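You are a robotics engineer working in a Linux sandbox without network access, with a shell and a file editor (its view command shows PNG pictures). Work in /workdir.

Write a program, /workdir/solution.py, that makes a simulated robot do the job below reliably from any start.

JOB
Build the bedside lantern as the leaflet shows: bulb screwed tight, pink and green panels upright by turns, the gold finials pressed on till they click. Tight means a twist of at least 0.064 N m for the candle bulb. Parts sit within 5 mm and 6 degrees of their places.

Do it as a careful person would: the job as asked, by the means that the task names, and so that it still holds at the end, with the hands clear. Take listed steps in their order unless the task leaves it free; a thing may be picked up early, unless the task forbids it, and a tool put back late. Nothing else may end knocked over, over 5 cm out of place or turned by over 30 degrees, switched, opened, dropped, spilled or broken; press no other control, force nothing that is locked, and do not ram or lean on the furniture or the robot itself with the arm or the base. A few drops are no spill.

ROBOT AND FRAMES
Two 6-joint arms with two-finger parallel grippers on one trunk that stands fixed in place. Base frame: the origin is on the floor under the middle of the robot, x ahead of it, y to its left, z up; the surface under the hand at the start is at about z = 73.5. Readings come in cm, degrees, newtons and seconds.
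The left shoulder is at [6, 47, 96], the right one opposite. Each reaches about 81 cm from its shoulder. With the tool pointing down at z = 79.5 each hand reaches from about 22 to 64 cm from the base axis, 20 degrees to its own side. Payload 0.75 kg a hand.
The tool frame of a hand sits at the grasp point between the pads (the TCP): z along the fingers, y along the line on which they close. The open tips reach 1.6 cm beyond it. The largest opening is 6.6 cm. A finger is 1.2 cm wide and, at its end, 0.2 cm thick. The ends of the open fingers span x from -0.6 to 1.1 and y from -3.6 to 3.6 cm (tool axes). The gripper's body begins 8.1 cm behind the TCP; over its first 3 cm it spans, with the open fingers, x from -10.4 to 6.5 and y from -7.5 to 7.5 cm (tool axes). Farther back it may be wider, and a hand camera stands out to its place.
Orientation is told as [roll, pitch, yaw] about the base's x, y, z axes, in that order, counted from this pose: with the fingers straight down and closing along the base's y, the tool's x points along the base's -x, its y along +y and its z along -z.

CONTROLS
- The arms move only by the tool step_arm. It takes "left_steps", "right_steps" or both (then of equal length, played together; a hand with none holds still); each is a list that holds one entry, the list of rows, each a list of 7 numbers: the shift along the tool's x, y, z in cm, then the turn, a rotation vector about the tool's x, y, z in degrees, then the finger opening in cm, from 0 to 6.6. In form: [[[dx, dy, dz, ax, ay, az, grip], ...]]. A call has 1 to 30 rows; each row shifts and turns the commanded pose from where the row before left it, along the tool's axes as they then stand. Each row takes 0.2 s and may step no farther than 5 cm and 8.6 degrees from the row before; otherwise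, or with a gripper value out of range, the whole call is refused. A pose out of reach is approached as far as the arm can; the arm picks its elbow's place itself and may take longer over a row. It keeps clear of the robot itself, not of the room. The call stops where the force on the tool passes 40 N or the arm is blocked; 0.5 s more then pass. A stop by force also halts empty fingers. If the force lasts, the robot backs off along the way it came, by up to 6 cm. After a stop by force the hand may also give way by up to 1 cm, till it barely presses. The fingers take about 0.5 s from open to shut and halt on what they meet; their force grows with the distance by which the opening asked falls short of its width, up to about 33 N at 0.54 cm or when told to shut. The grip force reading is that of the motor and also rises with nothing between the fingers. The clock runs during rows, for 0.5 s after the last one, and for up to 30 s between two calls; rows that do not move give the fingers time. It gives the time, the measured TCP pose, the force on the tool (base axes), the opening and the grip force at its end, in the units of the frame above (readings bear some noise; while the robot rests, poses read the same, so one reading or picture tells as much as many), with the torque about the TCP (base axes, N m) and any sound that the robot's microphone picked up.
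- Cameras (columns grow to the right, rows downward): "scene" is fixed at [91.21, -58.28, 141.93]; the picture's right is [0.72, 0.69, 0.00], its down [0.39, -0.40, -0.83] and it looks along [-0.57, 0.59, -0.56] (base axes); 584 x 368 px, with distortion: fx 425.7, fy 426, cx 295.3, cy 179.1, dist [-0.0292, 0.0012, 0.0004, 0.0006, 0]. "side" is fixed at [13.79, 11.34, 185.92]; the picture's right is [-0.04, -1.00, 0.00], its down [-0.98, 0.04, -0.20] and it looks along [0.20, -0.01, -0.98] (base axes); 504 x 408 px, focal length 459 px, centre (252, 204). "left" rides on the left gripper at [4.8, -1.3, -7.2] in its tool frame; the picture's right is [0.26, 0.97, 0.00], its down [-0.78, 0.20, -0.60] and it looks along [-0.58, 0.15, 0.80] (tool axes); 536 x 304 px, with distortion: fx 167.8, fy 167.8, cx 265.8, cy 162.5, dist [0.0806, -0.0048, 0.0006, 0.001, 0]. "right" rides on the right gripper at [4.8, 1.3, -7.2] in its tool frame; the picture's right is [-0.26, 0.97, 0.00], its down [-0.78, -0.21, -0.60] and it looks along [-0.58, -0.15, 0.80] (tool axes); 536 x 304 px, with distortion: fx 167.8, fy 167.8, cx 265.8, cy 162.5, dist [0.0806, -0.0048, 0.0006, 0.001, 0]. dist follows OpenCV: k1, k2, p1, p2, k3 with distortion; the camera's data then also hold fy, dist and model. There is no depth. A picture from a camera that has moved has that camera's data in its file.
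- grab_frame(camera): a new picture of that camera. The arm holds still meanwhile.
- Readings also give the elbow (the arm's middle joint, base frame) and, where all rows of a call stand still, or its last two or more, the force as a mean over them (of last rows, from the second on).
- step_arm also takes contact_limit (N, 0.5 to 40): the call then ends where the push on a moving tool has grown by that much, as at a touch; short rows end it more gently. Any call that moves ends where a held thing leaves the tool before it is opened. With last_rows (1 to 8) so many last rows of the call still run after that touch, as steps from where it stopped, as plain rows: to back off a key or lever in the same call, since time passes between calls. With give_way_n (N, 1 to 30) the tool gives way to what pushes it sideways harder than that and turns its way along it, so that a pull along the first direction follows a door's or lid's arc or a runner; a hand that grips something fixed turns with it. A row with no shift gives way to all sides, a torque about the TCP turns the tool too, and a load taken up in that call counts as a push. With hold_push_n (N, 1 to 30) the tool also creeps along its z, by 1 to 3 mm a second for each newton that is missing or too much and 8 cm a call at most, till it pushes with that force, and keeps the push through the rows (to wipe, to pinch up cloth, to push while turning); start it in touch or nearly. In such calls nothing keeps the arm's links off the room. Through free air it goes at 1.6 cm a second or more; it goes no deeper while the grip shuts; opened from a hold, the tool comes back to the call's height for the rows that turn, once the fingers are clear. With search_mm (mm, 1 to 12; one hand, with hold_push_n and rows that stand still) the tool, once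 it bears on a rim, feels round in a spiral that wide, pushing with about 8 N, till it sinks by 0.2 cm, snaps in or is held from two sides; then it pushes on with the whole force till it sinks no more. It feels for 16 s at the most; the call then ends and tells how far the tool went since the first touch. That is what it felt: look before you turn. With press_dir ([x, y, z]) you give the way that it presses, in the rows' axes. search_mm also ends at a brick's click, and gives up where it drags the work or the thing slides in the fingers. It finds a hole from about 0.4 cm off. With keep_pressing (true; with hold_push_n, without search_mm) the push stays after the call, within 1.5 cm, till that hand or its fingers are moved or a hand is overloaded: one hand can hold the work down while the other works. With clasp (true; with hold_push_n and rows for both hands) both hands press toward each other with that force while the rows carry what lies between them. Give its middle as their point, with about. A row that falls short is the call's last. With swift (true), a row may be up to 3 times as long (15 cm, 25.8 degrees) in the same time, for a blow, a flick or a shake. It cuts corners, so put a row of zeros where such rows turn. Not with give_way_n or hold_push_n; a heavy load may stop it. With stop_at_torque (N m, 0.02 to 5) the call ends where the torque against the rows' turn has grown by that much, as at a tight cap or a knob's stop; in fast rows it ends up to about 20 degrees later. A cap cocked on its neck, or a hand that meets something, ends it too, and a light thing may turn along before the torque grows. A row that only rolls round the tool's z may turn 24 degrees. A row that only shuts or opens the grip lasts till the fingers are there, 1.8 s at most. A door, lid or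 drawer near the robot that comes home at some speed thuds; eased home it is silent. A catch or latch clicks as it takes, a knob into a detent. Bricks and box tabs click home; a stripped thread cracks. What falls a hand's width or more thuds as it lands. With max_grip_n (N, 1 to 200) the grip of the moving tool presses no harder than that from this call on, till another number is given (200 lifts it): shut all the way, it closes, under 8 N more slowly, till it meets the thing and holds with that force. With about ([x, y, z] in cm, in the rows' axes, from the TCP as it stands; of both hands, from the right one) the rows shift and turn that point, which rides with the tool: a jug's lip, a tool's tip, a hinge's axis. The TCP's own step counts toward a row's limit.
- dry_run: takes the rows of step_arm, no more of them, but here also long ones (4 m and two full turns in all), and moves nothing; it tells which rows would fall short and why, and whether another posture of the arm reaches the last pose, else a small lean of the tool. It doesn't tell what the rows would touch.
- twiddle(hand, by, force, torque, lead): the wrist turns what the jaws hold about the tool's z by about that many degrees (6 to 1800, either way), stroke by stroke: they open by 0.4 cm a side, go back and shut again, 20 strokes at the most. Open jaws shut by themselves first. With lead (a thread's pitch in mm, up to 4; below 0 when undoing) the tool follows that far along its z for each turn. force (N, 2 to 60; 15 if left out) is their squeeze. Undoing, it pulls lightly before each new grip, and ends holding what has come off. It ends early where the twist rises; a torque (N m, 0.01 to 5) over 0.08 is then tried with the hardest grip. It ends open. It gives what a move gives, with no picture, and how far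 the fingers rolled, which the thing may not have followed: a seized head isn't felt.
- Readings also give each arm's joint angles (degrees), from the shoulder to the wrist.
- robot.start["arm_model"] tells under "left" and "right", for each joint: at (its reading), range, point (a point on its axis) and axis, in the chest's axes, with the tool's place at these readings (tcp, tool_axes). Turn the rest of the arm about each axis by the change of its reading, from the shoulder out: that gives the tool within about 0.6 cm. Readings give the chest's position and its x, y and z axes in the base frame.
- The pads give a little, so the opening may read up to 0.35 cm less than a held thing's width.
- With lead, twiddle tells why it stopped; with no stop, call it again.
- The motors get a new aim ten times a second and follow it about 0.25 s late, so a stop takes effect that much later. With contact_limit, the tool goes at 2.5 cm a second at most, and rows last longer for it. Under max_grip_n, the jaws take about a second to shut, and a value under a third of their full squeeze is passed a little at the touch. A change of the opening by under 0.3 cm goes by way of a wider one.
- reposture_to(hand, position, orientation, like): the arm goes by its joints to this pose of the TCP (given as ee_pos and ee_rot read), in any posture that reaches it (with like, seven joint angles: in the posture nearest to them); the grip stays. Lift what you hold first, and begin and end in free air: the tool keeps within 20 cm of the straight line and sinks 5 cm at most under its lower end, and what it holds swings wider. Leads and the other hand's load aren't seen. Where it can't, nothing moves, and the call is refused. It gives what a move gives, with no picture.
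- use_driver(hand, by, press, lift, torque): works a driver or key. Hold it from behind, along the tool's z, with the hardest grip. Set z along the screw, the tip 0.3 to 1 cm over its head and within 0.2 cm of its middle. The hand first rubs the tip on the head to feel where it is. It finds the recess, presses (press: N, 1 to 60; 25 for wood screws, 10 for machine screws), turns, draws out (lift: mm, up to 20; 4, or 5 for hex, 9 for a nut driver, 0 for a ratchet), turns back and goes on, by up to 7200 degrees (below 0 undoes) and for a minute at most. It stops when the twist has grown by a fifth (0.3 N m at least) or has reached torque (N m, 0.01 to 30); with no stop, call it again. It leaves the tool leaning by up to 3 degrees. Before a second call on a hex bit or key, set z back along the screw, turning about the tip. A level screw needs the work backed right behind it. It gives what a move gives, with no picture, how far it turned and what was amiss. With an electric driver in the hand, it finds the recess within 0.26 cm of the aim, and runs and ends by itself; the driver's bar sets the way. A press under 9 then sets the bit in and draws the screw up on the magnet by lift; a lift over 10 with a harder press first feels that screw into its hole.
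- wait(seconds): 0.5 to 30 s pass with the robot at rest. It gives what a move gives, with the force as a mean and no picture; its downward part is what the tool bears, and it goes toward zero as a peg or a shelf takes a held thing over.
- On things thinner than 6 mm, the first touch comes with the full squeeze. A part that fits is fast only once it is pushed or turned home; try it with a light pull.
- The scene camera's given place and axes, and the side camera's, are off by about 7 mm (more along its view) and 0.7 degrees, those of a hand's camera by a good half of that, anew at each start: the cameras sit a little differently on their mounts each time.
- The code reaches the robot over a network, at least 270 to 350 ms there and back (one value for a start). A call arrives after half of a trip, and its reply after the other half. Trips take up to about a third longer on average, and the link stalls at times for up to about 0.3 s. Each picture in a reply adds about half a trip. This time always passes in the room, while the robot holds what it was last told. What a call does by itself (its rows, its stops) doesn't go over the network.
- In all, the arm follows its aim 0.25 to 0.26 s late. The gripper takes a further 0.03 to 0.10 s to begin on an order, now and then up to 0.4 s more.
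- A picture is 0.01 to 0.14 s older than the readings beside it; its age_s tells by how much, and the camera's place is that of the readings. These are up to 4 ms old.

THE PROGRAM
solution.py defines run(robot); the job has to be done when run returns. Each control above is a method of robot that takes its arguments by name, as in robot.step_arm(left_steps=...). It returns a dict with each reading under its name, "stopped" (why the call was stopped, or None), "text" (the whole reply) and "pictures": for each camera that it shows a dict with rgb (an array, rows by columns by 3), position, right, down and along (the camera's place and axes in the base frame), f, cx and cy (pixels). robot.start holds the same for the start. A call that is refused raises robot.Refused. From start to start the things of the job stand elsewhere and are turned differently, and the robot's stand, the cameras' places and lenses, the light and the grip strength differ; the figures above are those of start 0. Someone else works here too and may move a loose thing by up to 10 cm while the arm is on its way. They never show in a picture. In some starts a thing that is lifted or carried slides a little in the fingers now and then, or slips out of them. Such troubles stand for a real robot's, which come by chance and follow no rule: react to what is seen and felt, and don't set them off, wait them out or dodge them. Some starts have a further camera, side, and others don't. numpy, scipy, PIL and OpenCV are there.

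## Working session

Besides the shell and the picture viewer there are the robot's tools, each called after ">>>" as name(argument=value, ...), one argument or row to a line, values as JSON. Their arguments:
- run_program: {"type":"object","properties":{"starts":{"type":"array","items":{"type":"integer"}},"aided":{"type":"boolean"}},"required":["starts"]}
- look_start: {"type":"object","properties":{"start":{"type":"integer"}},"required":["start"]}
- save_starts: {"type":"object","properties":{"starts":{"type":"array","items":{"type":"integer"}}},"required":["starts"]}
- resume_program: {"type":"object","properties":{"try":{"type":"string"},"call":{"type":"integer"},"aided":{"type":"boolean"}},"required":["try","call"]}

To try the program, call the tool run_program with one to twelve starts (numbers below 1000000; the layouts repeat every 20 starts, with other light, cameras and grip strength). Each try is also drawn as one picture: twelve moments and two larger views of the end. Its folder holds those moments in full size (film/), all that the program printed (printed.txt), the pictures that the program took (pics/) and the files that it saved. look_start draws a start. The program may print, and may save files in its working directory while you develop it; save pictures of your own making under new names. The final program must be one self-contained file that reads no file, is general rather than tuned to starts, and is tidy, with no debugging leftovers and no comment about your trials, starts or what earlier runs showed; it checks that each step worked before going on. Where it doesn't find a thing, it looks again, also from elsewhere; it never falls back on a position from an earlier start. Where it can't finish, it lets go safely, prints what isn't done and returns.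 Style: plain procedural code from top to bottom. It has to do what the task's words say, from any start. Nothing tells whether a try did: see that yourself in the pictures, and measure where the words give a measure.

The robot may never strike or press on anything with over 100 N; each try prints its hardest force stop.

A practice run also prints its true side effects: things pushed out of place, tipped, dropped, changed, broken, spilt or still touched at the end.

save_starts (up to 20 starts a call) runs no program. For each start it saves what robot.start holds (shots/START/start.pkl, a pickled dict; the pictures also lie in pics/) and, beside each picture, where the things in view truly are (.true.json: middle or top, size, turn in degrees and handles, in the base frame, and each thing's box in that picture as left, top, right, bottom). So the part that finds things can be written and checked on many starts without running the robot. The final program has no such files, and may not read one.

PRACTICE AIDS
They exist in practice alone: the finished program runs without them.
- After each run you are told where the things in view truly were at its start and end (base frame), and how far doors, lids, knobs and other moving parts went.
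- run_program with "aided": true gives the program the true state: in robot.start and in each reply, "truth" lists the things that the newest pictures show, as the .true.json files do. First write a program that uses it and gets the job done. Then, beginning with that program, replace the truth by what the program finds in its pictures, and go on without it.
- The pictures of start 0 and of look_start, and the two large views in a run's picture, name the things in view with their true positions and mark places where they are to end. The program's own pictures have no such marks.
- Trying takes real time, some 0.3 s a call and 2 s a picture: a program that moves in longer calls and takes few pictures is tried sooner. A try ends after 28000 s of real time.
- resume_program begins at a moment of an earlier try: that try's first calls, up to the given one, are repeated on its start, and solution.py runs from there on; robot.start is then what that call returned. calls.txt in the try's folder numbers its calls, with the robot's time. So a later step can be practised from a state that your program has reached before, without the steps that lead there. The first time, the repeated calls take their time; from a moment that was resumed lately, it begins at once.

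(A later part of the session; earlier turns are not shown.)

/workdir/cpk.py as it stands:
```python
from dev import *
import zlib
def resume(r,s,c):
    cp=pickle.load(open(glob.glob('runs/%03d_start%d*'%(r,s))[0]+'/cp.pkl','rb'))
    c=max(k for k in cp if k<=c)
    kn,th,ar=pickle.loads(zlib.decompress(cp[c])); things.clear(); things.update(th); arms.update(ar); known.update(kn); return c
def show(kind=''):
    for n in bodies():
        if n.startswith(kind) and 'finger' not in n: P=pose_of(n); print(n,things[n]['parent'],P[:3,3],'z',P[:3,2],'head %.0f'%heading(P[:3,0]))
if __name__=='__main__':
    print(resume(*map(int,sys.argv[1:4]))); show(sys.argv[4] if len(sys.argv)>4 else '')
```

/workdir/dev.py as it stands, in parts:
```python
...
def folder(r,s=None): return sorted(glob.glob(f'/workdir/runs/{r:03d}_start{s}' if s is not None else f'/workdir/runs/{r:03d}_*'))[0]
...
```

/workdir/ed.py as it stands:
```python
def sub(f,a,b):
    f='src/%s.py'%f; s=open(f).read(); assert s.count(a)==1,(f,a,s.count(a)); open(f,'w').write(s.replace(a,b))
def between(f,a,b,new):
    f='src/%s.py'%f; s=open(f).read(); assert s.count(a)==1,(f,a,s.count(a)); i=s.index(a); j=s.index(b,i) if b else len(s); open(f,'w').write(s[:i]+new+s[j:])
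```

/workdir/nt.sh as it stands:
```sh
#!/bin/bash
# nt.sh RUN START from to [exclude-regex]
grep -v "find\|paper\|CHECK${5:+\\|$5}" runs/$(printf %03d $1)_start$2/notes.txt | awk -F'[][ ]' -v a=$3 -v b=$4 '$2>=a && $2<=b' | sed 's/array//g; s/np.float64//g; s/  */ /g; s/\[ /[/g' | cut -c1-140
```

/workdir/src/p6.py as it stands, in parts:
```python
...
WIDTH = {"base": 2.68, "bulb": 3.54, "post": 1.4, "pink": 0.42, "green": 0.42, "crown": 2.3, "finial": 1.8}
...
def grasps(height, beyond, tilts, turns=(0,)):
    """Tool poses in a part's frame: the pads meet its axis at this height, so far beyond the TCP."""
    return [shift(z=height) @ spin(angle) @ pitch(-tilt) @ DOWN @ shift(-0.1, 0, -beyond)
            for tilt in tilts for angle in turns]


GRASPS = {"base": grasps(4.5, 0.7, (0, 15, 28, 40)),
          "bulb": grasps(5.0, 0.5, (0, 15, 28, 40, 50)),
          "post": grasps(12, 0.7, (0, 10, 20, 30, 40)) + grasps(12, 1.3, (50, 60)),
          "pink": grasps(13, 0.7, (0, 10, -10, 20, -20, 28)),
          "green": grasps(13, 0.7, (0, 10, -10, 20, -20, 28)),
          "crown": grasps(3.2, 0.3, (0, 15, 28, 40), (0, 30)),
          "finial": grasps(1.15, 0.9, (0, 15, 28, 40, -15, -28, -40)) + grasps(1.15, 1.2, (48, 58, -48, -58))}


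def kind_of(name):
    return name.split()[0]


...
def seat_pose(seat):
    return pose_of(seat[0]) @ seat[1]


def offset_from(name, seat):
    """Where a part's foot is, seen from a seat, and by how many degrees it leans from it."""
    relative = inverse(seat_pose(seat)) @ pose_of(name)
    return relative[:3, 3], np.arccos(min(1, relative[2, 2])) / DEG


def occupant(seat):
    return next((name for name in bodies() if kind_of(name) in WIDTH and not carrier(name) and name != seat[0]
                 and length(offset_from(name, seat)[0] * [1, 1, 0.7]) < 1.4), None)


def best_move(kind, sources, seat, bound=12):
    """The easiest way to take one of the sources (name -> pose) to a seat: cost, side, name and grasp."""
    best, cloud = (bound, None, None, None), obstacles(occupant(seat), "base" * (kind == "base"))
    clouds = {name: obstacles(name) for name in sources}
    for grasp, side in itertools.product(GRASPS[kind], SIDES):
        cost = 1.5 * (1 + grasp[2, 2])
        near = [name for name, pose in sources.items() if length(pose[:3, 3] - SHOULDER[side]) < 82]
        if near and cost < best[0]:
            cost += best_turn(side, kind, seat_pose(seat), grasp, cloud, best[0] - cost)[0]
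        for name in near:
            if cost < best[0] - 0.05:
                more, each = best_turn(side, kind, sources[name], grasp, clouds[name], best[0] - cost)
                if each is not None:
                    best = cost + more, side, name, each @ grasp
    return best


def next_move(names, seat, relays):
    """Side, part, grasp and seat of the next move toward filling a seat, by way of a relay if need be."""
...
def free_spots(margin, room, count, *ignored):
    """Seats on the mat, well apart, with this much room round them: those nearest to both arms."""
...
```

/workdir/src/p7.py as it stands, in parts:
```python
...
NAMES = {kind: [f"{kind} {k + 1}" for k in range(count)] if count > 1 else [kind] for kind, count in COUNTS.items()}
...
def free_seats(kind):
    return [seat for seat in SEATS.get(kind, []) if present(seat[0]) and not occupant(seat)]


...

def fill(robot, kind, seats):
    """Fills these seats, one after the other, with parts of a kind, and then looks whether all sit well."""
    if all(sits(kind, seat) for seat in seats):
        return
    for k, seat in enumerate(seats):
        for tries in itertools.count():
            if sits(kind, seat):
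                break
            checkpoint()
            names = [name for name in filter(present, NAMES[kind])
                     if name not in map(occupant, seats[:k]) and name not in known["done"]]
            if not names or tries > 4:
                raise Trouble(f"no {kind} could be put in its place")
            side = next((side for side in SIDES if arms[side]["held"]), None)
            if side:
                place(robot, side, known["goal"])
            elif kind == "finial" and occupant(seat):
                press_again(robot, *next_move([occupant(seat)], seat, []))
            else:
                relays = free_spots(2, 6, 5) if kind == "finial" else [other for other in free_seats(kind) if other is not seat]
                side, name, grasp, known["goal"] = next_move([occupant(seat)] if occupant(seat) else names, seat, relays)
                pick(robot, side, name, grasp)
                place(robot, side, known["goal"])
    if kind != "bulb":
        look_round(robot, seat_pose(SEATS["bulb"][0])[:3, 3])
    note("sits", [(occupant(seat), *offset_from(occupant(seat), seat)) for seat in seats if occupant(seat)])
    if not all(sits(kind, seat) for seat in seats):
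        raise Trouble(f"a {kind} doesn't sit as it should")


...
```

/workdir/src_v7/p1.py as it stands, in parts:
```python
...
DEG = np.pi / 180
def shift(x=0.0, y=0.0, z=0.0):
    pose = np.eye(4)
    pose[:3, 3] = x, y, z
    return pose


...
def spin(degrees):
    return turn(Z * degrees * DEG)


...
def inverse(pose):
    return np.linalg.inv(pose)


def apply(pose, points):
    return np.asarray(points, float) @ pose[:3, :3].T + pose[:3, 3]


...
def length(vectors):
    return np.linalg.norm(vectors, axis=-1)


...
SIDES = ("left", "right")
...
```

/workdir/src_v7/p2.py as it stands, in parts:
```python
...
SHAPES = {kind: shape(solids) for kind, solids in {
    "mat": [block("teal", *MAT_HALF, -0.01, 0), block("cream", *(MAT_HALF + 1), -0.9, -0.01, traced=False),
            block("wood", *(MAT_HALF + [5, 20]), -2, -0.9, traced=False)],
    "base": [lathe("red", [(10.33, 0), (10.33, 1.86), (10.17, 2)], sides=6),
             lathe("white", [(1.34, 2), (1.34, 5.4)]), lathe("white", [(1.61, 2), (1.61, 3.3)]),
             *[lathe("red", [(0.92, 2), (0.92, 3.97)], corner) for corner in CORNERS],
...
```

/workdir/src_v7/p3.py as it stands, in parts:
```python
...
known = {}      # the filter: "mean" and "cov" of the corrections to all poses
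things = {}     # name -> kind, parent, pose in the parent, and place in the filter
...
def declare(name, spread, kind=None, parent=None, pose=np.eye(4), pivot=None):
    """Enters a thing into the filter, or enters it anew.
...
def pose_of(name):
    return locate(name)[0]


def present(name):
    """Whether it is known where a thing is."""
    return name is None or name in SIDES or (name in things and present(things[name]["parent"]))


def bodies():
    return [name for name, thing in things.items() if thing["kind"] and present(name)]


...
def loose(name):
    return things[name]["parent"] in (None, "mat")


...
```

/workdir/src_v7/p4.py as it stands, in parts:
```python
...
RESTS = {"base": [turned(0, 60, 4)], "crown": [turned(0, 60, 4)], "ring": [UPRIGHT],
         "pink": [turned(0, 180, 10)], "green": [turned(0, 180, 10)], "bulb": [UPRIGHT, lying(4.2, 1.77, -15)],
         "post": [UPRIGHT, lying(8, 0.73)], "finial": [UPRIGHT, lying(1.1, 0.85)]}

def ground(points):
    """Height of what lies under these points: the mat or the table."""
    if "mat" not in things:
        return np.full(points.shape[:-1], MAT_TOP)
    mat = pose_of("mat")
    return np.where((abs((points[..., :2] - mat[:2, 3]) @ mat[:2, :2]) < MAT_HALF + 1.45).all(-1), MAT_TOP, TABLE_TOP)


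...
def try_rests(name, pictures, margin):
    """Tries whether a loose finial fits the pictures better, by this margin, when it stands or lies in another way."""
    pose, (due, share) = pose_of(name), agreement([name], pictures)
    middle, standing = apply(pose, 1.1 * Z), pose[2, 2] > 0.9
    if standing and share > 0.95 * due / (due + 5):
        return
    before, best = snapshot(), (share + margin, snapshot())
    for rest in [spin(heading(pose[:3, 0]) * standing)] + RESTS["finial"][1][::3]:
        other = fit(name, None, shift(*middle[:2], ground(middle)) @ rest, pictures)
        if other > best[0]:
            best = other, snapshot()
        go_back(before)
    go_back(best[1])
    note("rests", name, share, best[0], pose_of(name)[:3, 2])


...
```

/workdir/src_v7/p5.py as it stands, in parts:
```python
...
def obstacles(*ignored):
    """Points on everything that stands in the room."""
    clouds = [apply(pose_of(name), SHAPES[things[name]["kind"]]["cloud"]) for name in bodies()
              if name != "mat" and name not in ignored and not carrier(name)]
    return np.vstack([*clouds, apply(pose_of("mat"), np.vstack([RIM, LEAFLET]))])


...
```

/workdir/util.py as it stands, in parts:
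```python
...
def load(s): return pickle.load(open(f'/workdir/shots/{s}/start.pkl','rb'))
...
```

View /workdir/runs/019_start127/film.png

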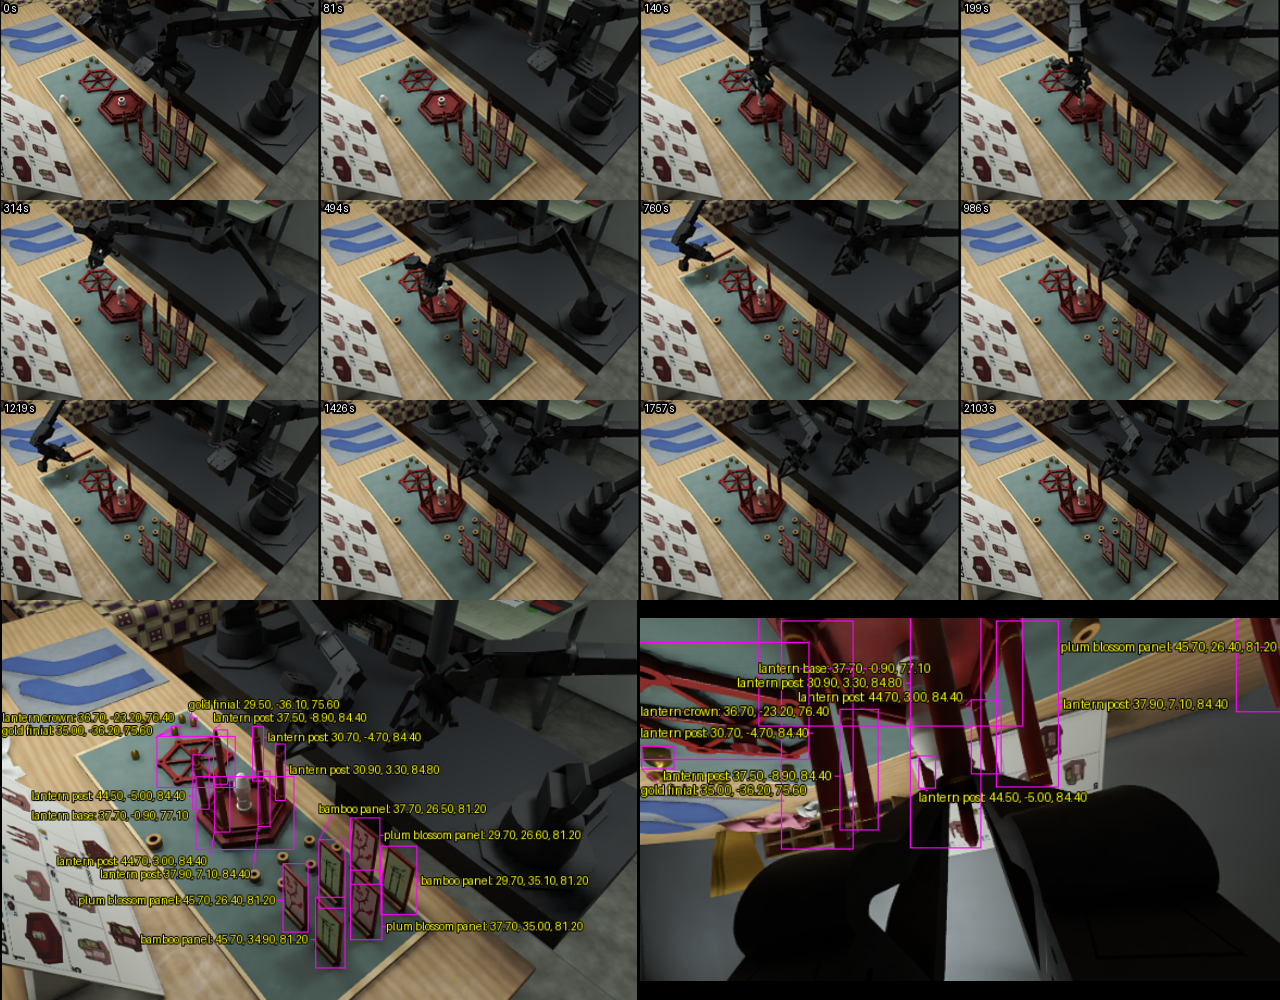

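```bash
cd /workdir && echo 127; ./nt.sh 19 127 380 440 again | head -50; echo 121;  ./nt.sh 19 121 40 140 again | head -70
```

```text
127
[380 686s] lower -0.49 [0.39 0.29 1.24] [-2.4 -0.8 15.8]
[383 688s] inspect post 3 8/0.69 post 3 43/0.42 base 59/0.94 base 44/0.97
[383 688s] hover [0.14 0.23 2.86] 0.67 [-0.22 0.04 -0.09 -0.05 0.51 0.1 ]
[384 692s] lower 1.60 [0.01 0.13 1.7 ] [0.6 -1.4 2.1]
[385 693s] lower 1.00 [0.02 0.14 1.25] [0. 2. 5.3]
[386 695s] lower -0.45 [0.45 0.58 1.2 ] [0.2 0.7 14.5]
[386 695s] TROUBLE the post 3 doesn't go into its place
[396 715s] missing []
[399 723s] inspect post 3 49/0.68
[401 727s] inspect post 3 49/0.75
[403 729s] inspect post 3 50/0.71
[403 729s] hover [-2.8 -0.02 0.14] 0.15 [-0.23 0.04 0.04 -0.08 2.7 0.05]
[405 732s] inspect post 3 50/0.71
[405 732s] hover [-2.71 -0.02 0.2 ] 0.27 [-0.24 0.04 0.05 -0.08 2.63 0.03]
[407 734s] inspect post 3 48/0.71
[407 734s] hover [-2.68 -0.02 0.25] 0.42 [-0.24 0.04 0.06 -0.09 2.6 0.03]
[408 737s] lower 1.60 [-1.7 0.04 -0.23] [0.2 0.4 2.8]
[409 739s] lower -0.20 [0.1 0.04 -0.11] [-7.1 -1.2 3.1]
[411 740s] inspect post 3 51/0.68
[413 744s] inspect post 3 41/0.80
[413 744s] placed post 3 [0. 0.02 -0.02] 0.45
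[413 744s] plan 1.86 right post 3 50.00
[415 746s] inspect post 3 41/0.80
[415 746s] at post 3 [14.51 -0.01 -17.38]
[417 750s] inspect post 3 69/0.65
[417 750s] at post 3 [2.03 -0.16 -2.32]
[419 753s] inspect post 3 52/0.72
[419 753s] at post 3 [0.08 -0.02 0.04]
[420 755s] opening 1.37
[422 756s] inspect post 3 51/0.70
[422 756s] held [0.04 0.03 0.05 0. -0.06 -0.05]
[427 769s] inspect post 3 38/0.46 post 3 50/0.47 base 60/0.97 base 0/0.00
[430 773s] inspect post 3 13/0.55 post 3 46/0.47 base 58/0.95 base 33/1.00
[433 776s] inspect post 3 8/0.57 post 3 42/0.43 base 59/0.98 base 45/0.93
[433 776s] hover [-0.06 0. 2.53] 0.19 [-0.05 0.04 0.09 0.07 -0.02 -0.13]
[434 780s] lower 1.60 [-0.03 0.02 1.63] [-0.2 1.7 2.1]
[435 781s] lower 1.00 [0.11 0.05 1.24] [0. 2.7 5.8]
[436 783s] lower -0.44 [0.58 0.43 1.23] [-1.7 -1.3 15. ]
[439 785s] inspect post 3 7/0.55 post 3 42/0.44 base 60/0.97 base 46/1.00
[439 785s] hover [0.17 -0.04 2.51] 0.60 [-0.09 0.04 0.06 0.07 -0.34 -0.14]
[440 788s] lower 1.60 [0.06 -0.12 1.62] [-0.3 -1.7 2.4]
121
[40 85s] inspect bulb 32/0.58
[40 85s] held [-0.03 -0.01 0.01 -0.22 -0.2 0.19]
[40 85s] DROP bulb low [55.82 1.02 77.18]
[42 90s] TROUBLE dropped on purpose
[51 103s] poor ring 27.36 0.37
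[51 103s] gone ring
[51 103s] missing []
[55 113s] inspect bulb 3/0.00 bulb 18/0.11 base 77/0.98 base 42/0.94
[58 117s] inspect bulb 9/0.16 bulb 33/0.06 base 76/0.96 base 83/0.79
[61 121s] inspect bulb 13/0.15 bulb 33/0.13 base 74/0.95 base 81/0.89
[61 121s] hover [0.04 -0.07 2.76] 0.78 [0. -0.01 0.23 -0.34 -0.35 0.31]
[62 124s] step_arm ['stops so far: 1, the hardest at 45 N', 'stopped in row 6 (left hand): the force on the tool passed its limit at 45 N (t
[63 125s] reposture_to ['stops so far: 1, the hardest at 45 N']
[63 125s] TROUBLE the left arm was stopped: stopped in row 6 (left hand): the force on the tool passed its limit at 45 N (the readings are f
[64 128s] step_arm ['stops so far: 1, the hardest at 45 N']
[65 131s] step_arm ['stops so far: 1, the hardest at 45 N']
[66 134s] step_arm ['stops so far: 1, the hardest at 45 N']
[68 137s] step_arm ['stops so far: 1, the hardest at 45 N']
[70 140s] step_arm ['stops so far: 1, the hardest at 45 N']
[72 142s] step_arm ['stops so far: 1, the hardest at 45 N']
[73 142s] missing []
[74 149s] step_arm ['stops so far: 1, the hardest at 45 N']
[75 152s] step_arm ['stops so far: 1, the hardest at 45 N']
[77 152s] inspect bulb 3/0.00 bulb 19/0.16 base 77/0.99 base 42/0.96
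[78 156s] step_arm ['stops so far: 1, the hardest at 45 N']
[80 156s] inspect bulb 9/0.23 bulb 33/0.00 base 75/0.98 base 80/0.80
[81 159s] step_arm ['stops so far: 1, the hardest at 45 N']
[83 159s] inspect bulb 13/0.21 bulb 33/0.11 base 74/0.92 base 82/0.89
[83 159s] hover [0.07 -0.09 2.78] 1.10 [0.01 -0.02 0.35 -0.42 -0.19 0.35]
[84 163s] step_arm ['stops so far: 2, the hardest at 46 N', 'stopped in row 6 (left hand): the force on the tool passed its limit at 46 N (t
[85 164s] reposture_to ['stops so far: 2, the hardest at 46 N']
[85 164s] TROUBLE the left arm was stopped: stopped in row 6 (left hand): the force on the tool passed its limit at 46 N (the readings are f
[86 167s] step_arm ['stops so far: 2, the hardest at 46 N']
[87 170s] step_arm ['stops so far: 2, the hardest at 46 N']
[88 173s] step_arm ['stops so far: 2, the hardest at 46 N']
[90 176s] step_arm ['stops so far: 2, the hardest at 46 N']
[92 179s] step_arm ['stops so far: 2, the hardest at 46 N']
[94 181s] step_arm ['stops so far: 2, the hardest at 46 N']
[95 181s] missing []
[96 188s] step_arm ['stops so far: 2, the hardest at 46 N']
[97 192s] step_arm ['stops so far: 2, the hardest at 46 N']
[99 192s] inspect bulb 5/0.38 bulb 17/0.06 base 76/0.98 base 38/1.00
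[100 196s] step_arm ['stops so far: 2, the hardest at 46 N']
[102 196s] inspect bulb 12/0.41 bulb 31/0.00 base 76/0.97 base 87/0.78
[103 200s] step_arm ['stops so far: 2, the hardest at 46 N']
[103 200s] TROUBLE the bulb has slipped out of the fingers
[104 202s] step_arm ['stops so far: 2, the hardest at 46 N']
[105 205s] step_arm ['stops so far: 2, the hardest at 46 N']
[106 208s] step_arm ['heard: thud', 'stops so far: 2, the hardest at 46 N']
[108 211s] step_arm ['stops so far: 2, the hardest at 46 N']
[110 214s] step_arm ['stops so far: 2, the hardest at 46 N']
[112 216s] step_arm ['stops so far: 2, the hardest at 46 N']
[113 216s] missing ['bulb']
[114 226s] step_arm ['stops so far: 2, the hardest at 46 N']
[115 228s] step_arm ['stops so far: 2, the hardest at 46 N']
[117 231s] step_arm ['stops so far: 2, the hardest at 46 N']
[119 234s] step_arm ['stops so far: 2, the hardest at 46 N']
[121 237s] step_arm ['stops so far: 2, the hardest at 46 N']
[123 240s] step_arm ['stops so far: 2, the hardest at 46 N']
[125 243s] step_arm ['stops so far: 2, the hardest at 46 N']
[127 247s] step_arm ['stops so far: 2, the hardest at 46 N']
[128 250s] step_arm ['stops so far: 2, the hardest at 46 N']
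[130 252s] step_arm ['stops so far: 2, the hardest at 46 N']
[132 255s] step_arm ['stops so far: 2, the hardest at 46 N']
[134 258s] step_arm ['stops so far: 2, the hardest at 46 N']
[136 261s] step_arm ['stops so far: 2, the hardest at 46 N']
[138 264s] step_arm ['stops so far: 2, the hardest at 46 N']
[140 267s] step_arm ['stops so far: 2, the hardest at 46 N']
```

```bash
cd /workdir && for s in 125 131; do echo $s; awk '/DROP/{f=1} f' runs/019_start$s/notes.txt | grep -E "DROP|TROUBLE|plan|opening|step_arm|missing|gone|find post . 0.[4-9]" | cut -c1-150 | head -32; done; for s in 124 130; do echo $s;  awk '/DROP/{f=1} f' runs/019_start$s/notes.txt | grep -E "DROP|TROUBLE|plan|opening|step_arm|missing|gone|find bulb 0.[4-9]" | cut -c1-150 | head -14; done
```

```text
125
[182 375s] DROP post 3 high [42.9  19.96 96.61]
[183 377s] step_arm ['heard: thud']
[184 378s] TROUBLE dropped on purpose
[193 392s] find post 3 0.56 [40.49 16.52 75.13] 0.00
[193 392s] find post 3 0.94 [29.89 31.71 75.13] 0.00
[193 392s] missing []
[193 392s] plan 0.14 left post 4  10.00
[200 406s] opening 1.35
[222 438s] plan 0.14 left post 5  10.00
[229 450s] opening 1.36
[250 478s] plan 0.11 left post 6  0.00
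[257 490s] opening 1.37
[278 518s] plan 8.02 left post 3  60.00
[289 535s] step_arm ['stops so far: 1, the hardest at 40 N', 'stopped in row 1 (left hand): the force on the tool passed its limit at 40 N (the readin
[290 536s] TROUBLE the left arm was stopped: stopped in row 1 (left hand): the force on the tool passed its limit at 40 N (the readings are from after
[291 538s] step_arm ['stops so far: 1, the hardest at 40 N']
[292 541s] step_arm ['stops so far: 1, the hardest at 40 N']
[293 544s] step_arm ['stops so far: 1, the hardest at 40 N']
[294 547s] step_arm ['stops so far: 1, the hardest at 40 N']
[296 549s] step_arm ['stops so far: 1, the hardest at 40 N']
[298 553s] step_arm ['stops so far: 1, the hardest at 40 N']
[300 555s] step_arm ['stops so far: 1, the hardest at 40 N']
[301 555s] missing []
[301 555s] plan 8.64 left post 3  60.00
[302 561s] step_arm ['stops so far: 1, the hardest at 40 N']
[304 565s] step_arm ['stops so far: 1, the hardest at 40 N']
[306 567s] step_arm ['stops so far: 1, the hardest at 40 N']
[308 569s] step_arm ['stops so far: 1, the hardest at 40 N']
[310 572s] step_arm ['stops so far: 1, the hardest at 40 N']
[312 573s] step_arm ['stops so far: 2, the hardest at 40 N', 'stopped in row 1 (left hand): the force on the tool passed its limit at 40 N (the readin
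[313 574s] TROUBLE the left arm was stopped: stopped in row 1 (left hand): the force on the tool passed its limit at 40 N (the readings are from after
[314 575s] step_arm ['stops so far: 2, the hardest at 40 N']
131
[130 277s] DROP post 1 low [26.33 14.72 76.94]
[132 282s] TROUBLE dropped on purpose
[141 295s] missing ['post 1']
[169 345s] find post 1 0.47 [32.69 13.2  74.4 ] 1.00
[169 345s] find post 1 0.47 [32.69 13.2  74.4 ] 1.00
[169 345s] missing ['post 1']
[197 405s] find post 1 0.40 [32.69 13.06 74.4 ] 1.00
[197 405s] find post 1 0.40 [32.69 13.06 74.4 ] 1.00
[197 405s] missing ['post 1']
[197 405s] plan 0.24 left post 2  20.00
[204 445s] opening 1.38
[226 476s] plan 0.22 left post 3  20.00
[233 488s] opening 1.39
[254 514s] plan 0.13 left post 4  10.00
[261 527s] opening 1.38
[282 554s] plan 0.14 left post 5  10.00
[289 566s] opening 1.37
[310 593s] plan 0.11 left post 6  0.00
[317 604s] opening 1.35
[338 630s] TROUBLE no post could be put in its place
[347 646s] find post 1 0.61 [43.63  9.   75.13] 0.00
[347 646s] find post 1 0.83 [40.41 10.13 75.13] 0.00
[347 646s] missing []
[347 646s] plan 12 None None  None
[347 646s] TROUBLE there is no way to bring the post 1 to its place
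[355 660s] gone finial 4
[355 660s] missing ['finial 4']
[383 706s] missing []
[383 706s] plan 12 None None  None
[383 706s] TROUBLE there is no way to bring the post 1 to its place
[391 726s] missing []
[391 726s] plan 12 None None  None
124
[40 96s] DROP bulb low [ 56.37 -16.18  76.99]
[42 101s] TROUBLE dropped on purpose
[51 115s] missing []
[100 180s] TROUBLE the bulb doesn't go into its place
[110 199s] missing []
[112 209s] TROUBLE the bulb has slipped out of the fingers
[113 212s] step_arm ['heard: thud']
[120 220s] find bulb 0.89 [ 56.99 -16.31  74.4 ] 1.00
[120 220s] missing []
[120 220s] plan 0.06 right bulb  15.00
[131 237s] opening 3.33
[160 284s] opening 3.40
[169 308s] opening 3.34
[178 332s] opening 3.34
130
[68 147s] DROP bulb low [52.13  8.22 76.93]
[70 152s] TROUBLE dropped on purpose
[79 165s] missing []
[87 181s] TROUBLE the bulb has slipped out of the fingers
[88 183s] step_arm ['stopped in row 5 (left hand): the held thing left the tool; the commanded pose is now the measured one']
[89 184s] TROUBLE the left arm was stopped: stopped in row 5 (left hand): the held thing left the tool; the commanded pose is now the measured one
[100 202s] find bulb 0.62 [37.31 10.1  78.62] 1.00
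[100 202s] missing []
[107 218s] opening 3.36
[115 242s] opening 3.36
[123 268s] opening 3.30
[131 293s] opening 3.20
[139 318s] opening 3.22
[141 326s] step_arm ['stopped in row 17 (left hand): the torque grew by the amount asked; the commanded pose is now the measured one']
```

```bash
cd /workdir && python - <<'E'
import glob,re
for d in sorted(glob.glob('runs/01[6-9]_*')):
    try: L=open(d+'/notes.txt').read().split('\n')
    except: continue
    held=None; out=[]; op=None
    for l in L:
        m=re.match(r'\[(\d+) \d+s\] again (\w+(?: \d)?) ([\d.]+) ([\d.]+) \[(.*)\]',l)
        if m and float(m[4])>=max(.5,float(m[3])+.12):
            v=[float(x) for x in m[5].split()]
            if abs(v[1])<0.06 and (abs(v[2])>0.2 or abs(v[0])>0.2 or abs(v[4])>2): out.append('%s:%s %s>%s x%.2f z%.2f p%.1f'%(m[1],m[2],m[3],m[4],v[0],v[2],v[4]))
    if out: print(d[5:],' | '.join(out))
E
grep -l "left the tool\|slipped out" runs/*/notes.txt
```

```text
017_start84 694:finial 6 0.54>0.67 x0.08 z0.02 p-5.1 | 716:finial 1 0.36>0.61 x-0.07 z0.07 p-4.9
017_start85 685:finial 1 0.58>0.76 x-0.08 z0.14 p-6.1 | 734:finial 5 0.38>0.52 x-0.10 z0.30 p-2.4
017_start89 595:finial 1 0.41>0.59 x-0.26 z0.50 p-0.4 | 625:finial 2 0.51>0.63 x-0.08 z0.21 p0.0 | 643:finial 5 0.30>0.55 x-0.22 z0.44 p-2.9 | 703:finial 4 0.42>0.66 x-0.01 z-0.58 p-0.0 | 715:finial 3 0.56>0.69 x-0.09 z0.17 p-3.3
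017_start95 350:pink 3 0.72>0.84 x0.27 z0.14 p2.2 | 355:pink 3 0.41>0.53 x-0.36 z-0.47 p-0.1 | 640:finial 2 0.40>0.77 x-0.23 z0.69 p-5.9 | 664:finial 4 0.51>0.71 x-0.17 z0.35 p-4.9 | 688:finial 5 0.46>0.70 x-0.14 z0.27 p-5.3 | 840:finial 6 0.38>0.62 x-0.14 z0.43 p-1.8
017_start96 504:green 3 0.70>0.85 x-0.01 z0.59 p-1.2 | 580:finial 2 0.37>0.54 x-0.06 z0.21 p-1.4 | 606:finial 2 0.48>0.60 x-0.09 z0.20 p-2.4 | 618:finial 2 0.27>0.53 x-0.03 z-0.35 p-0.5 | 628:finial 3 0.46>0.62 x-0.11 z0.36 p-0.4 | 652:finial 3 0.41>0.58 x-0.10 z0.27 p-2.7 | 759:finial 1 0.33>0.52 x-0.22 z0.40 p-0.2
017_start97 481:green 2 0.24>0.52 x0.31 z-0.22 p8.8 | 484:green 2 0.53>0.82 x-0.23 z0.02 p8.1 | 537:green 2 0.39>0.75 x-0.06 z0.12 p3.6 | 559:green 2 0.70>0.84 x0.24 z0.54 p-0.6
017_start98 378:pink 2 0.46>0.60 x0.09 z-0.07 p3.6 | 505:pink 2 0.57>0.74 x0.53 z-0.22 p1.4 | 528:pink 2 0.38>0.55 x0.11 z-0.06 p3.3 | 761:finial 3 0.45>0.66 x0.03 z-0.58 p0.1 | 770:finial 4 0.58>0.70 x-0.03 z0.06 p-4.6
017_start99 616:finial 3 0.52>0.68 x-0.08 z0.26 p-0.2 | 641:finial 4 0.37>0.60 x-0.09 z0.23 p0.3 | 665:finial 5 0.39>0.68 x-0.13 z0.34 p0.2 | 691:finial 6 0.30>0.61 x-0.19 z0.50 p1.1 | 718:finial 1 0.32>0.64 x-0.23 z0.47 p1.1 | 731:finial 1 0.37>0.64 x0.04 z-0.32 p0.1
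018_start100 645:finial 3 0.57>0.71 x-0.07 z0.21 p1.3
018_start102 660:finial 3 0.51>0.65 x-0.13 z0.23 p0.1 | 714:finial 5 0.37>0.52 x-0.13 z0.16 p-5.5
018_start106 174:post 2 0.26>0.64 x-0.55 z0.00 p0.0 | 321:pink 3 0.36>0.74 x0.05 z0.02 p-2.1 | 636:finial 3 0.53>0.69 x-0.05 z0.24 p0.7
018_start107 630:finial 1 0.38>0.59 x-0.08 z0.26 p0.2 | 703:finial 4 0.51>0.64 x-0.12 z0.30 p-1.6
018_start111 652:finial 4 0.48>0.70 x0.03 z-0.13 p-4.9 | 656:finial 4 0.52>0.65 x-0.04 z0.15 p3.4 | 708:finial 3 0.52>0.69 x0.02 z0.09 p-2.1
018_start112 715:finial 6 0.45>0.59 x-0.16 z0.22 p-3.3
018_start113 620:finial 5 0.61>0.73 x-0.02 z0.02 p-4.7
018_start115 68:bulb 0.44>0.64 x0.04 z0.21 p-3.3 | 651:finial 1 0.41>0.59 x-0.16 z0.44 p0.7
018_start118 383:pink 3 0.44>0.59 x0.11 z-0.13 p3.9 | 592:pink 3 0.25>0.50 x-0.22 z-0.10 p-2.9 | 604:finial 2 0.59>0.72 x0.02 z-0.06 p2.6 | 678:finial 4 0.54>0.67 x-0.13 z0.35 p-1.3
019_start122 41:bulb 0.46>0.75 x-0.07 z0.46 p-2.2
019_start123 40:bulb 0.48>0.63 x-0.08 z0.30 p-0.7 | 660:finial 1 0.38>0.51 x-0.13 z0.34 p0.8 | 709:finial 3 0.47>0.61 x-0.18 z0.46 p-3.1 | 715:finial 3 0.52>0.64 x0.16 z-0.42 p-1.1
019_start124 753:finial 5 0.48>0.64 x-0.11 z0.26 p1.3
019_start126 40:bulb 0.62>0.79 x-0.05 z0.29 p-2.0
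019_start128 224:post 1 0.55>0.68 x0.04 z-0.00 p2.8 | 430:pink 3 0.43>0.62 x0.02 z0.32 p-2.5 | 474:pink 3 0.32>0.67 x-0.04 z-0.08 p2.5 | 780:finial 2 0.41>0.58 x-0.08 z0.04 p-4.1 | 817:finial 3 0.39>0.62 x-0.22 z0.33 p1.3
019_start130 68:bulb 0.50>0.66 x0.00 z0.12 p-2.5 | 633:finial 1 0.42>0.63 x-0.27 z-0.00 p0.0 | 708:finial 5 0.60>0.80 x-0.23 z0.44 p3.1 | 734:finial 4 0.45>0.71 x-0.10 z0.31 p1.8 | 780:finial 6 0.44>0.69 x-0.37 z0.48 p-0.1
019_start131 40:bulb 0.39>0.57 x-0.01 z0.02 p-2.0
runs/010_start9/notes.txt
runs/019_start121/notes.txt
runs/019_start124/notes.txt
runs/019_start130/notes.txt
```

```bash
cd /workdir && cat > mc.py <<'E'
from cpk import *
import re as _re
def note(*a): pass
import dev; dev.note=note
import cpk
def cps(r,s):
    out=[]; last=None
    for l in open(folder(r,s)+'/notes.txt'):
        m=_re.match(r'\[(\d+) \d+s\] (CHECKPOINT|plan \S+ \S+ (\w+))',l)
        if m and m[2]=='CHECKPOINT': last=int(m[1])
        elif m and last is not None: out.append((last,m[3]))
    return out
if __name__=='__main__':
    r,s=map(int,sys.argv[1:3]); mode=sys.argv[3]
    c=[k for k,n in cps(r,s) if n=='finial']; resume(r,s,c[-1])
    name=[n for n in NAMES['finial'] if present(n) and loose(n)][0]
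    seat=free_seats('finial')[0]
    print('base',pose_of('base')[:2,3],'mat',pose_of('mat')[:2,3],'seat',seat_pose(seat)[:3,3])
    ys=np.arange(-58,-14,4.)
    print('    ',' '.join('%5d'%y for y in ys))
    for x in np.arange(14,62,4.):
        row=[]
        for y in ys:
            p=np.array([x,y,0]); rest=np.eye(4) if mode=='up' else spin(float(mode))@RESTS['finial'][1][0]
            declare(name,[0]*6,'finial',None,shift(x,y,ground(p))@rest)
            if KDTree(obstacles(name)[:,:2]).query(p[:2])[0]<1.0: row.append('    #'); continue
            got=[]
            dev.note=lambda *a: got.append(a[1])
            try: m=next_move([name],seat,free_spots(2,6,5)); row.append('%4.1f%s'%(got[0],'r' if m[3] is not seat else ' '))
            except Trouble: row.append('   --')
        print('%4d'%x,' '.join(row),flush=True)
E
(time python mc.py 18 111 up) > o1.txt 2>&1 & (time python mc.py 18 110 up) > o2.txt 2>&1; wait; cat o1.txt o2.txt
```

```text
base [31.66 -0.72] mat [36.95 -0.15] seat [31.62 -8.73 91.28]
       -58   -54   -50   -46   -42   -38   -34   -30   -26   -22   -18
  14    --    --    --    --    --    --    --    --    --    --    --
  18  2.1   2.1   2.1   2.2   2.5   2.3   2.4   2.4   2.5   2.5   2.6 
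  22  0.7   0.7   0.7   1.1   1.3   1.3   1.3   1.3   1.3   1.4   1.6 
  26  0.6   0.6   0.6   0.8   0.9   0.6   0.6   0.6   0.6   0.6   0.8 
  30  0.6   0.6   0.6   0.8   0.8   0.6   0.6   0.6   0.6   0.6   0.7 
  34  0.6   0.6   0.6   0.8   0.8   0.6   0.6   0.6   0.6   0.6   0.7 
  38  0.6   0.6   0.6   0.8   0.8   0.6   0.6   0.6   0.6   0.6   0.6 
  42  0.6   0.6   0.6   0.8   0.8   0.6   0.6   0.6   0.6   0.6   0.6 
  46  0.6   0.6   0.6   0.8   0.8   0.7   0.7   0.6   0.6   0.6   0.6 
  50  0.6   0.6   0.6   0.8   0.8   0.7   0.7   0.7   0.7   0.7   0.7 
  54  0.6   0.6   0.6   0.7   1.1      #     #     #     #     #     #
  58  0.7   0.7   0.7   0.7   1.8      #     #     #     #     #     #

real	1m30.169s
user	1m29.600s
sys	0m0.086s
base [37.14 10.22] mat [42.27 10.07] seat [37.16  2.24 91.33]
       -58   -54   -50   -46   -42   -38   -34   -30   -26   -22   -18
  14    --    --    --    --    --    --    --    --    --    --    --
  18  2.7   2.7   2.7   2.7   2.7   2.7   2.7   2.7   2.7   2.8   2.8 
  22  1.3   1.3   1.3   1.3   1.3   1.3   1.3   1.3   1.3   1.3   1.3 
  26  1.3   1.3   1.3   1.3   1.3   1.3      #     #     #     #     #
  30  1.3   1.3   1.3   1.3   1.3   1.3      #  1.3   1.3   1.3   1.3 
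  34  1.3   1.3   1.3   1.3   1.3   1.3      #  1.3   1.3   1.3   1.3 
  38  1.3   1.3   1.3   1.3   1.3   1.3      #  1.3   1.3   1.3   1.3 
  42  1.3   1.3   1.3   1.3   1.3   1.3      #  1.3   1.3   1.3   1.4 
  46  1.3   1.3   1.3   1.3   1.3   1.3      #  1.3   1.3   1.4   1.4 
  50  1.4   1.3   1.3   1.3   1.3   1.3      #  1.4   1.4   1.4   1.5 
  54  1.4   1.4   1.4   1.4   1.4   1.5      #  1.5   1.5   1.5   1.6 
  58  1.5   1.5   1.5   1.5   1.5   1.5      #     #     #     #     #

real	1m50.690s
user	1m49.696s
sys	0m0.064s
```

```bash
cd /workdir && python - <<'E'
from mc import *
# where things were found, and where they turned up after having been moved
for r in (17,18,19):
  for d in sorted(glob.glob('runs/%03d_*'%r)):
    s=int(d.split('start')[1]); 
    try: cp=pickle.load(open(d+'/cp.pkl','rb'))
    except: continue
    first={}; out=[]
    for c in sorted(cp):
        resume(r,s,c)
        for n in bodies():
            if kind_of(n) in WIDTH and things[n]['parent'] is None:
                P=pose_of(n)
                if c==min(cp): first[n]=P
                elif min([length(P[:2,3]-Q[:2,3]) for m,Q in first.items() if kind_of(m)==kind_of(n)]+[99])>2.5:
                    out.append('%s %s->%s z%.1f'%(n,first.get(n,np.eye(4))[:2,3].round(),P[:2,3].round(),P[2,2])); first[n+str(c)]=P
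    if r<19 or not 'DROP' in out: print(r,s,s%20,out)
E
```

```text
17 80 0 []
17 81 1 []
17 84 4 []
17 85 5 ['finial 2 [ 30. -43.]->[ 35. -37.] z1.0']
17 89 9 []
17 93 13 ['finial 5 [ 42. -52.]->[ 20. -50.] z1.0']
17 94 14 ['finial 5 [ 34. -34.]->[ 38. -34.] z1.0']
17 95 15 []
17 96 16 []
17 97 17 ['finial 4 [ 34. -33.]->[ 40. -32.] z1.0']
17 98 18 []
17 99 19 ['crown [ 32. -20.]->[ 37. -19.] z1.0']
18 100 0 []
18 102 2 []
18 103 3 ['finial 6 [ 29. -35.]->[ 37. -40.] z1.0']
18 106 6 []
18 107 7 []
18 108 8 []
18 110 10 ['finial 3 [ 30. -39.]->[ 27. -47.] z1.0']
18 111 11 []
18 112 12 ['crown [ 45. -19.]->[ 42. -14.] z1.0']
18 113 13 []
18 115 15 []
18 118 18 []
19 120 0 []
19 121 1 ['bulb [56.  1.]->[ 63. -11.] z0.3', 'base [39.  5.]->[37.  7.] z1.0', 'bulb [56.  1.]->[ 63. -11.] z0.3', 'base [39.  5.]->[37.  7.] z1.0', 'bulb [56.  1.]->[ 63. -11.] z0.3', 'base [39.  5.]->[37.  7.] z1.0', 'bulb [56.  1.]->[ 63. -11.] z0.3', 'base [39.  5.]->[37.  7.] z1.0', 'bulb [56.  1.]->[ 63. -11.] z0.3', 'base [39.  5.]->[37.  7.] z1.0', 'bulb [56.  1.]->[ 63. -11.] z0.3', 'base [39.  5.]->[37.  7.] z1.0', 'bulb [56.  1.]->[ 63. -11.] z0.3', 'base [39.  5.]->[37.  7.] z1.0', 'bulb [56.  1.]->[ 63. -11.] z0.3']
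19 122 2 ['finial 1 [ 44. -29.]->[ 38. -27.] z1.0']
19 123 3 ['crown [ 36. -22.]->[ 41. -25.] z1.0', 'crown [ 36. -22.]->[ 41. -25.] z1.0']
19 124 4 []
19 125 5 ['post 3 [43. 20.]->[30. 32.] z0.0']
19 126 6 []
19 127 7 ['post 3 [32. 14.]->[ 27. -44.] z0.0']
19 128 8 ['finial 3 [ 53. -53.]->[ 53. -59.] z1.0']
19 129 9 []
19 130 10 []
19 131 11 ['post 1 [26. 15.]->[40. 10.] z0.0']
```

```bash
cd /workdir && sed -i 's/ys=np.arange(-58,-14,4.)/ys=np.arange(-58,-14,4.) if mode=="up" else np.array([-54,-47,-45.5,-44.5,-42,-34,-26.])/; s/for x in np.arange(14,62,4.):/for x in np.arange(14,62,4. if mode=="up" else 8.)+4*(mode!="up"):/' mc.py && (for h in -90 0; do echo h $h; python mc.py 18 107 $h; done) > o1.txt 2>&1 & (for h in 90 180; do echo h $h; python mc.py 18 107 $h; done) > o2.txt 2>&1; wait; cat o1.txt o2.txt
```

```text
h -90
base [37.2  -1.58] mat [42.68 -0.92] seat [30.37 -5.71 91.31]
       -54   -47   -45   -44   -42   -34   -26
  18    --    --    --    --    --    --    --
  26  1.7   1.9   2.4      #     #     #     #
  34  1.7   1.9   2.5      #  2.1   2.5   2.9 
  42  1.8      #     #     #  2.2   2.2   2.5 
  50  1.8   1.9      #     #  2.0   2.1   2.2 
  58  1.8   1.9      #     #     #     #     #
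h 0
base [37.2  -1.58] mat [42.68 -0.92] seat [30.37 -5.71 91.31]
       -54   -47   -45   -44   -42   -34   -26
  18  1.5   1.8   1.8   1.8   1.8   1.5   1.6 
  26  1.5   1.8   3.6      #     #     #     #
  34  1.4   1.9   1.8      #  1.5   1.5   1.5 
  42  2.0      #     #     #  2.0   2.0   2.0 
  50    --    --     #     #    --    --    --
  58    --    --     #     #     #     #     #
h 90
base [37.2  -1.58] mat [42.68 -0.92] seat [30.37 -5.71 91.31]
       -54   -47   -45   -44   -42   -34   -26
  18    --    --    --    --    --    --    --
  26  2.7   2.3   2.9      #     #     #     #
  34  2.2   2.3   3.1      #  1.8   1.7   3.8 
  42  2.1      #     #     #  1.8   1.7   3.7 
  50  2.0   2.3      #     #  1.8   1.7   1.7 
  58  2.4  10.6      #     #     #     #     #
h 180
base [37.2  -1.58] mat [42.68 -0.92] seat [30.37 -5.71 91.31]
       -54   -47   -45   -44   -42   -34   -26
  18    --    --    --    --    --    --    --
  26    --    --    --     #     #     #     #
  34    --    --    --     #    -- 11.7   5.5 
  42 11.6      #     #     #    -- 10.9   4.0 
  50 11.2     --     #     # 11.3  10.7   3.7 
  58 10.7  11.6      #     #     #     #     #
```

```bash
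cd /workdir && cat fake.py; cp -r src src_v7b
```

```text
# kinematic dry run of the whole job on a layout's truth
from dev import *
import dev
class Fake:
    class Refused(Exception): pass
    def __init__(s,n):
        s.start=load(n); s.q={k:joints_for(k,read_pose(s.start,k)) for k in SIDES}; s.cmd={k:read_pose(s.start,k) for k in SIDES}; s.op={k:6.6 for k in SIDES}; s.t=0; s.turned=0; s.n=0; s.room=2
    def reply(s,stopped=None,text=''):
        r=dict(stopped=stopped,text=text,time=s.t); s.n+=1
        for k in SIDES:
            T=chain(k,s.q[k])[0]; r[k+'_ee_pos']=T[:3,3]; r[k+'_ee_rot']=Rotation.from_matrix((T@DOWN)[:3,:3]).as_euler('xyz',degrees=True)
            r[k+'_opening']=s.op[k]; r[k+'_contact_force']=[0,0,0]; r[k+'_moment']=[0,0,0]
        return r
    def settle(s,k):
        c=joints_for(k,s.cmd[k]); L=chain(k,c)[2]; c=c+SAG*L*DEG; F=(FRICTION+DRAG*abs(L))*DEG; s.q[k]=np.clip(s.q[k],c-F,c+F)
    def step_arm(s,**kw):
        k='left' if 'left_steps' in kw else 'right'; text=''; stopped=None
        rows=kw[k+'_steps'][0]; assert len(rows)<=30; s.t+=1+.2*len(rows)
        for r in rows:
            assert length(np.array(r[:3]))<=5 and length(np.array(r[3:6]))<=8.6
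            s.cmd[k]=s.cmd[k]@shift(*r[:3])@turn(np.array(r[3:6])*DEG)
            if len(rows)>1: s.settle(k)
            if stretch(k,s.cmd[k])>60.55: text='out of reach'
            q=joints_for(k,s.cmd[k])
            if (q<LIMITS[0]-3*DEG).any() or (q>LIMITS[1]+3*DEG).any(): print('   limit',k,q/DEG,s.cmd[k][:3,3],[f.name for f in __import__('traceback').extract_stack()[1:-3]])
            if 'stop_at_torque' in kw:
                s.turned+=8
                if s.turned>1080: stopped='torque'; break
            if r[6]==0 and s.op[k]>0 and not arms[k]['held']:
                T=chain(k,s.q[k])[0]; n=min([n for n in bodies() if kind_of(n) in WIDTH],key=lambda n:min(length((pose_of(n)@g)[:3,3]-T[:3,3]) for g in GRASPS[kind_of(n)])); s.op[k]=WIDTH[kind_of(n)]-.1
            elif r[6]>0: s.op[k]=r[6]
            if arms[k]['held'] and 'finial' in arms[k]['held'] and len(rows)==1: text='heard: snap'
            if len(rows)>6 and 'stop_at_torque' not in kw:
                T=chain(k,s.q[k])[0]; c=clearance(k,T,outfit(s.op[k]),s.cloud())
                if c<0.0: print('   touch',k,'%.2f'%c,T[:3,3],arms[k]['held'])
        return s.reply(stopped,text)
    def cloud(s):
        if getattr(s,'cn',None)!=s.n: s.cn=s.n; s.c=obstacles()
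        return s.c
    def reposture_to(s,hand,position,orientation,like):
        s.cmd[hand]=read_pose({hand+'_ee_pos':position,hand+'_ee_rot':orientation},hand); s.settle(hand); return s.reply()
def fake_look(robot,side,free=True):
    arms[side]['aim']=None; robot.t+=.5; return {'match':{}}
dev.look=fake_look
dev.review=lambda p:None; dev.try_rests=lambda *a:None
def setup(n):
    robot=Fake(n); set_up(robot.start); find_mat(robot); M=pose_of('mat'); c={}
    for t in truth(n):
        k=KIND[t['name']]; c[k]=c.get(k,0)+1; name=NAMES[k][c[k]-1]; P=shift(*t['centre'][:2],MAT_TOP)@spin(t['yaw'])
        if k!='finial': declare(name,[0]*6,k,None,P)
        if k in HOLDERS: declare('holder of '+name,[0]*6,HOLDERS[k],None,P)
    B=pose_of('base')[:3,3]; b=apply(M,[9,-11,0])
    declare('bulb',[0]*6,'bulb',None,shift(*b)); declare('ring',[0]*6,'ring',None,M@shift(14,-5))
    for k,(x,y) in enumerate([(3.5,-38.5),(-7.5,-35.5),(-7.4,-44.7),(22.5-M[0,3],-45.6),(-13,-35.6),(1.2,-44.7)]):
        declare(f'finial {k+1}',[0]*6,'finial',None,M@shift(x,y)@shift(z=float(ground(apply(M,[x,y,0])))-MAT_TOP)@(lying(1.1,.85)[18] if (k==5 and n in(0,7,10,11)) or (k==2 and n==7) else np.eye(4)))
    for k in SIDES: resume_control(robot,k)
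    return robot
if __name__=='__main__':
  for n in map(int,sys.argv[1:]):
    robot=setup(n); plans=[]; t=time.time()
    dev.note=lambda *a: plans.append('%s%s%s%.0f/%.1f'%((a[2] or '-')[0].upper(),(a[3] or '--')[:2],a[4][:1].upper(),a[5] or 0,a[1])) if a[0]=='plan' else None
    print(n,'base',pose_of('base')[:2,3],[round(length(pose_of('base')[:2,3]-SHOULDER[k][:2])) for k in SIDES])
    try: survey(robot,0); survey(robot,1); build(robot); wind_up(robot); print(not_done())
    except Trouble as e: print('   TROUBLE',e)
    print('   ',' '.join(plans),'| %.0f s %d calls cpu %.0f'%(robot.t,robot.n,time.time()-t),flush=True)
```

```bash
cd /workdir && python - <<'E'
from ed import *
sub('p4','''def ground(points):''','''def lies(pose):
    return pose[2, 2] < 0.9


def ground(points):''')
sub('p4','''    middle, standing = apply(pose, 1.1 * Z), pose[2, 2] > 0.9
''','''    middle, standing = apply(pose, 1.1 * Z), not lies(pose)
''')
sub('p6','''grasps(1.15, 1.2, (48, 58, -48, -58))}
''','''grasps(1.15, 1.2, (48, 58, -48, -58))}
ACROSS = (90, -90, 75, -75, 108, -108)      # tilts that only serve to lay a lying part down again, turned another way
SIDE_GRASPS = {"bulb": grasps(5.0, 0.5, ACROSS), "post": grasps(8, 1.3, ACROSS), "finial": grasps(1.15, 1.2, ACROSS)}
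''')
sub('p6','''    """Where a part's foot is, seen from a seat, and by how many degrees it leans from it."""
    relative = inverse(seat_pose(seat)) @ pose_of(name)
    return relative[:3, 3], np.arccos(min(1, relative[2, 2])) / DEG
''','''    """Where a part's foot is, seen from a seat with z upward, and by how many degrees it leans from it."""
    relative = inverse(seat_pose(seat)) @ pose_of(name)
    foot = seat[1][:3, :3] @ relative[:3, 3] if lies(seat[1]) else relative[:3, 3]
    return foot, np.arccos(min(1, relative[2, 2])) / DEG
''')
sub('p6','''itertools.product(GRASPS[kind], SIDES):''','''itertools.product((SIDE_GRASPS if lies(seat[1]) else GRASPS)[kind], SIDES):''')
sub('p7','''def fill(robot, kind, seats):''','''def relays_for(names, seat):
    """Seats where a part may rest on its way, to be taken up again by the other hand or in another way."""
    kind = kind_of(names[0])
    relays = free_spots(2, 6, 5) if kind == "finial" else [other for other in free_seats(kind) if other is not seat]
    if any(lies(pose_of(name)) for name in names) and kind in SIDE_GRASPS:
        half = SHAPES[kind]["high"][2] / 2
        relays += [("mat", spot @ rest) for _, spot in free_spots(3 + half, 6 + half, 3) for rest in RESTS[kind][1][::6]]
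    return relays


def fill(robot, kind, seats):''')
sub('p7','''                relays = free_spots(2, 6, 5) if kind == "finial" else [other for other in free_seats(kind) if other is not seat]
                side, name, grasp, known["goal"] = next_move([occupant(seat)] if occupant(seat) else names, seat, relays)
''','''                names = [occupant(seat)] if occupant(seat) else names
                side, name, grasp, known["goal"] = next_move(names, seat, relays_for(names, seat))
''')
E
sed -i 's/next_move(\[name\],seat,free_spots(2,6,5))/next_move([name],seat,relays_for([name],seat))/; s/np.array(\[-54,-47,-45.5,-44.5,-42,-34,-26.\])/np.array([-54,-47,-40,-34,-26.])/; s/for x in np.arange(14,62,4. if mode=="up" else 8.)+4\*(mode!="up"):/for x in np.arange(14,62,4.) if mode=="up" else (18,20,22,25,34,50):/' mc.py
(time (for h in 180; do echo h $h; python mc.py 18 107 $h; done)) > o1.txt 2>&1 & (for h in 180; do echo h $h; python mc.py 18 111 $h; done) > o2.txt 2>&1; wait; cat o1.txt o2.txt
```

```text
h 180
base [37.2  -1.58] mat [42.68 -0.92] seat [30.37 -5.71 91.31]
       -54   -47   -40   -34   -26
  18    --    --    --    --    --
  20    --    --    --    --    --
  22    --    --    --    --    --
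  25  8.8r  8.8r  9.3r  9.2r  6.5r
  34  5.6r  5.9r  5.5r  5.5r  5.5 
  50  5.5r  6.0r  5.4r  5.3r  3.7 

real	6m20.433s
user	6m15.814s
sys	0m0.111s
h 180
base [31.66 -0.72] mat [36.95 -0.15] seat [31.62 -8.73 91.28]
       -54   -47   -40   -34   -26
  18    --    --    --    --    --
  20    --    --     #     #     #
  22    --    --    --    --    --
  25    --    --    --    --    --
  34    --    --    --  5.8r  5.5 
  50  5.5r  5.5r  5.4r  5.3r  3.6 
```

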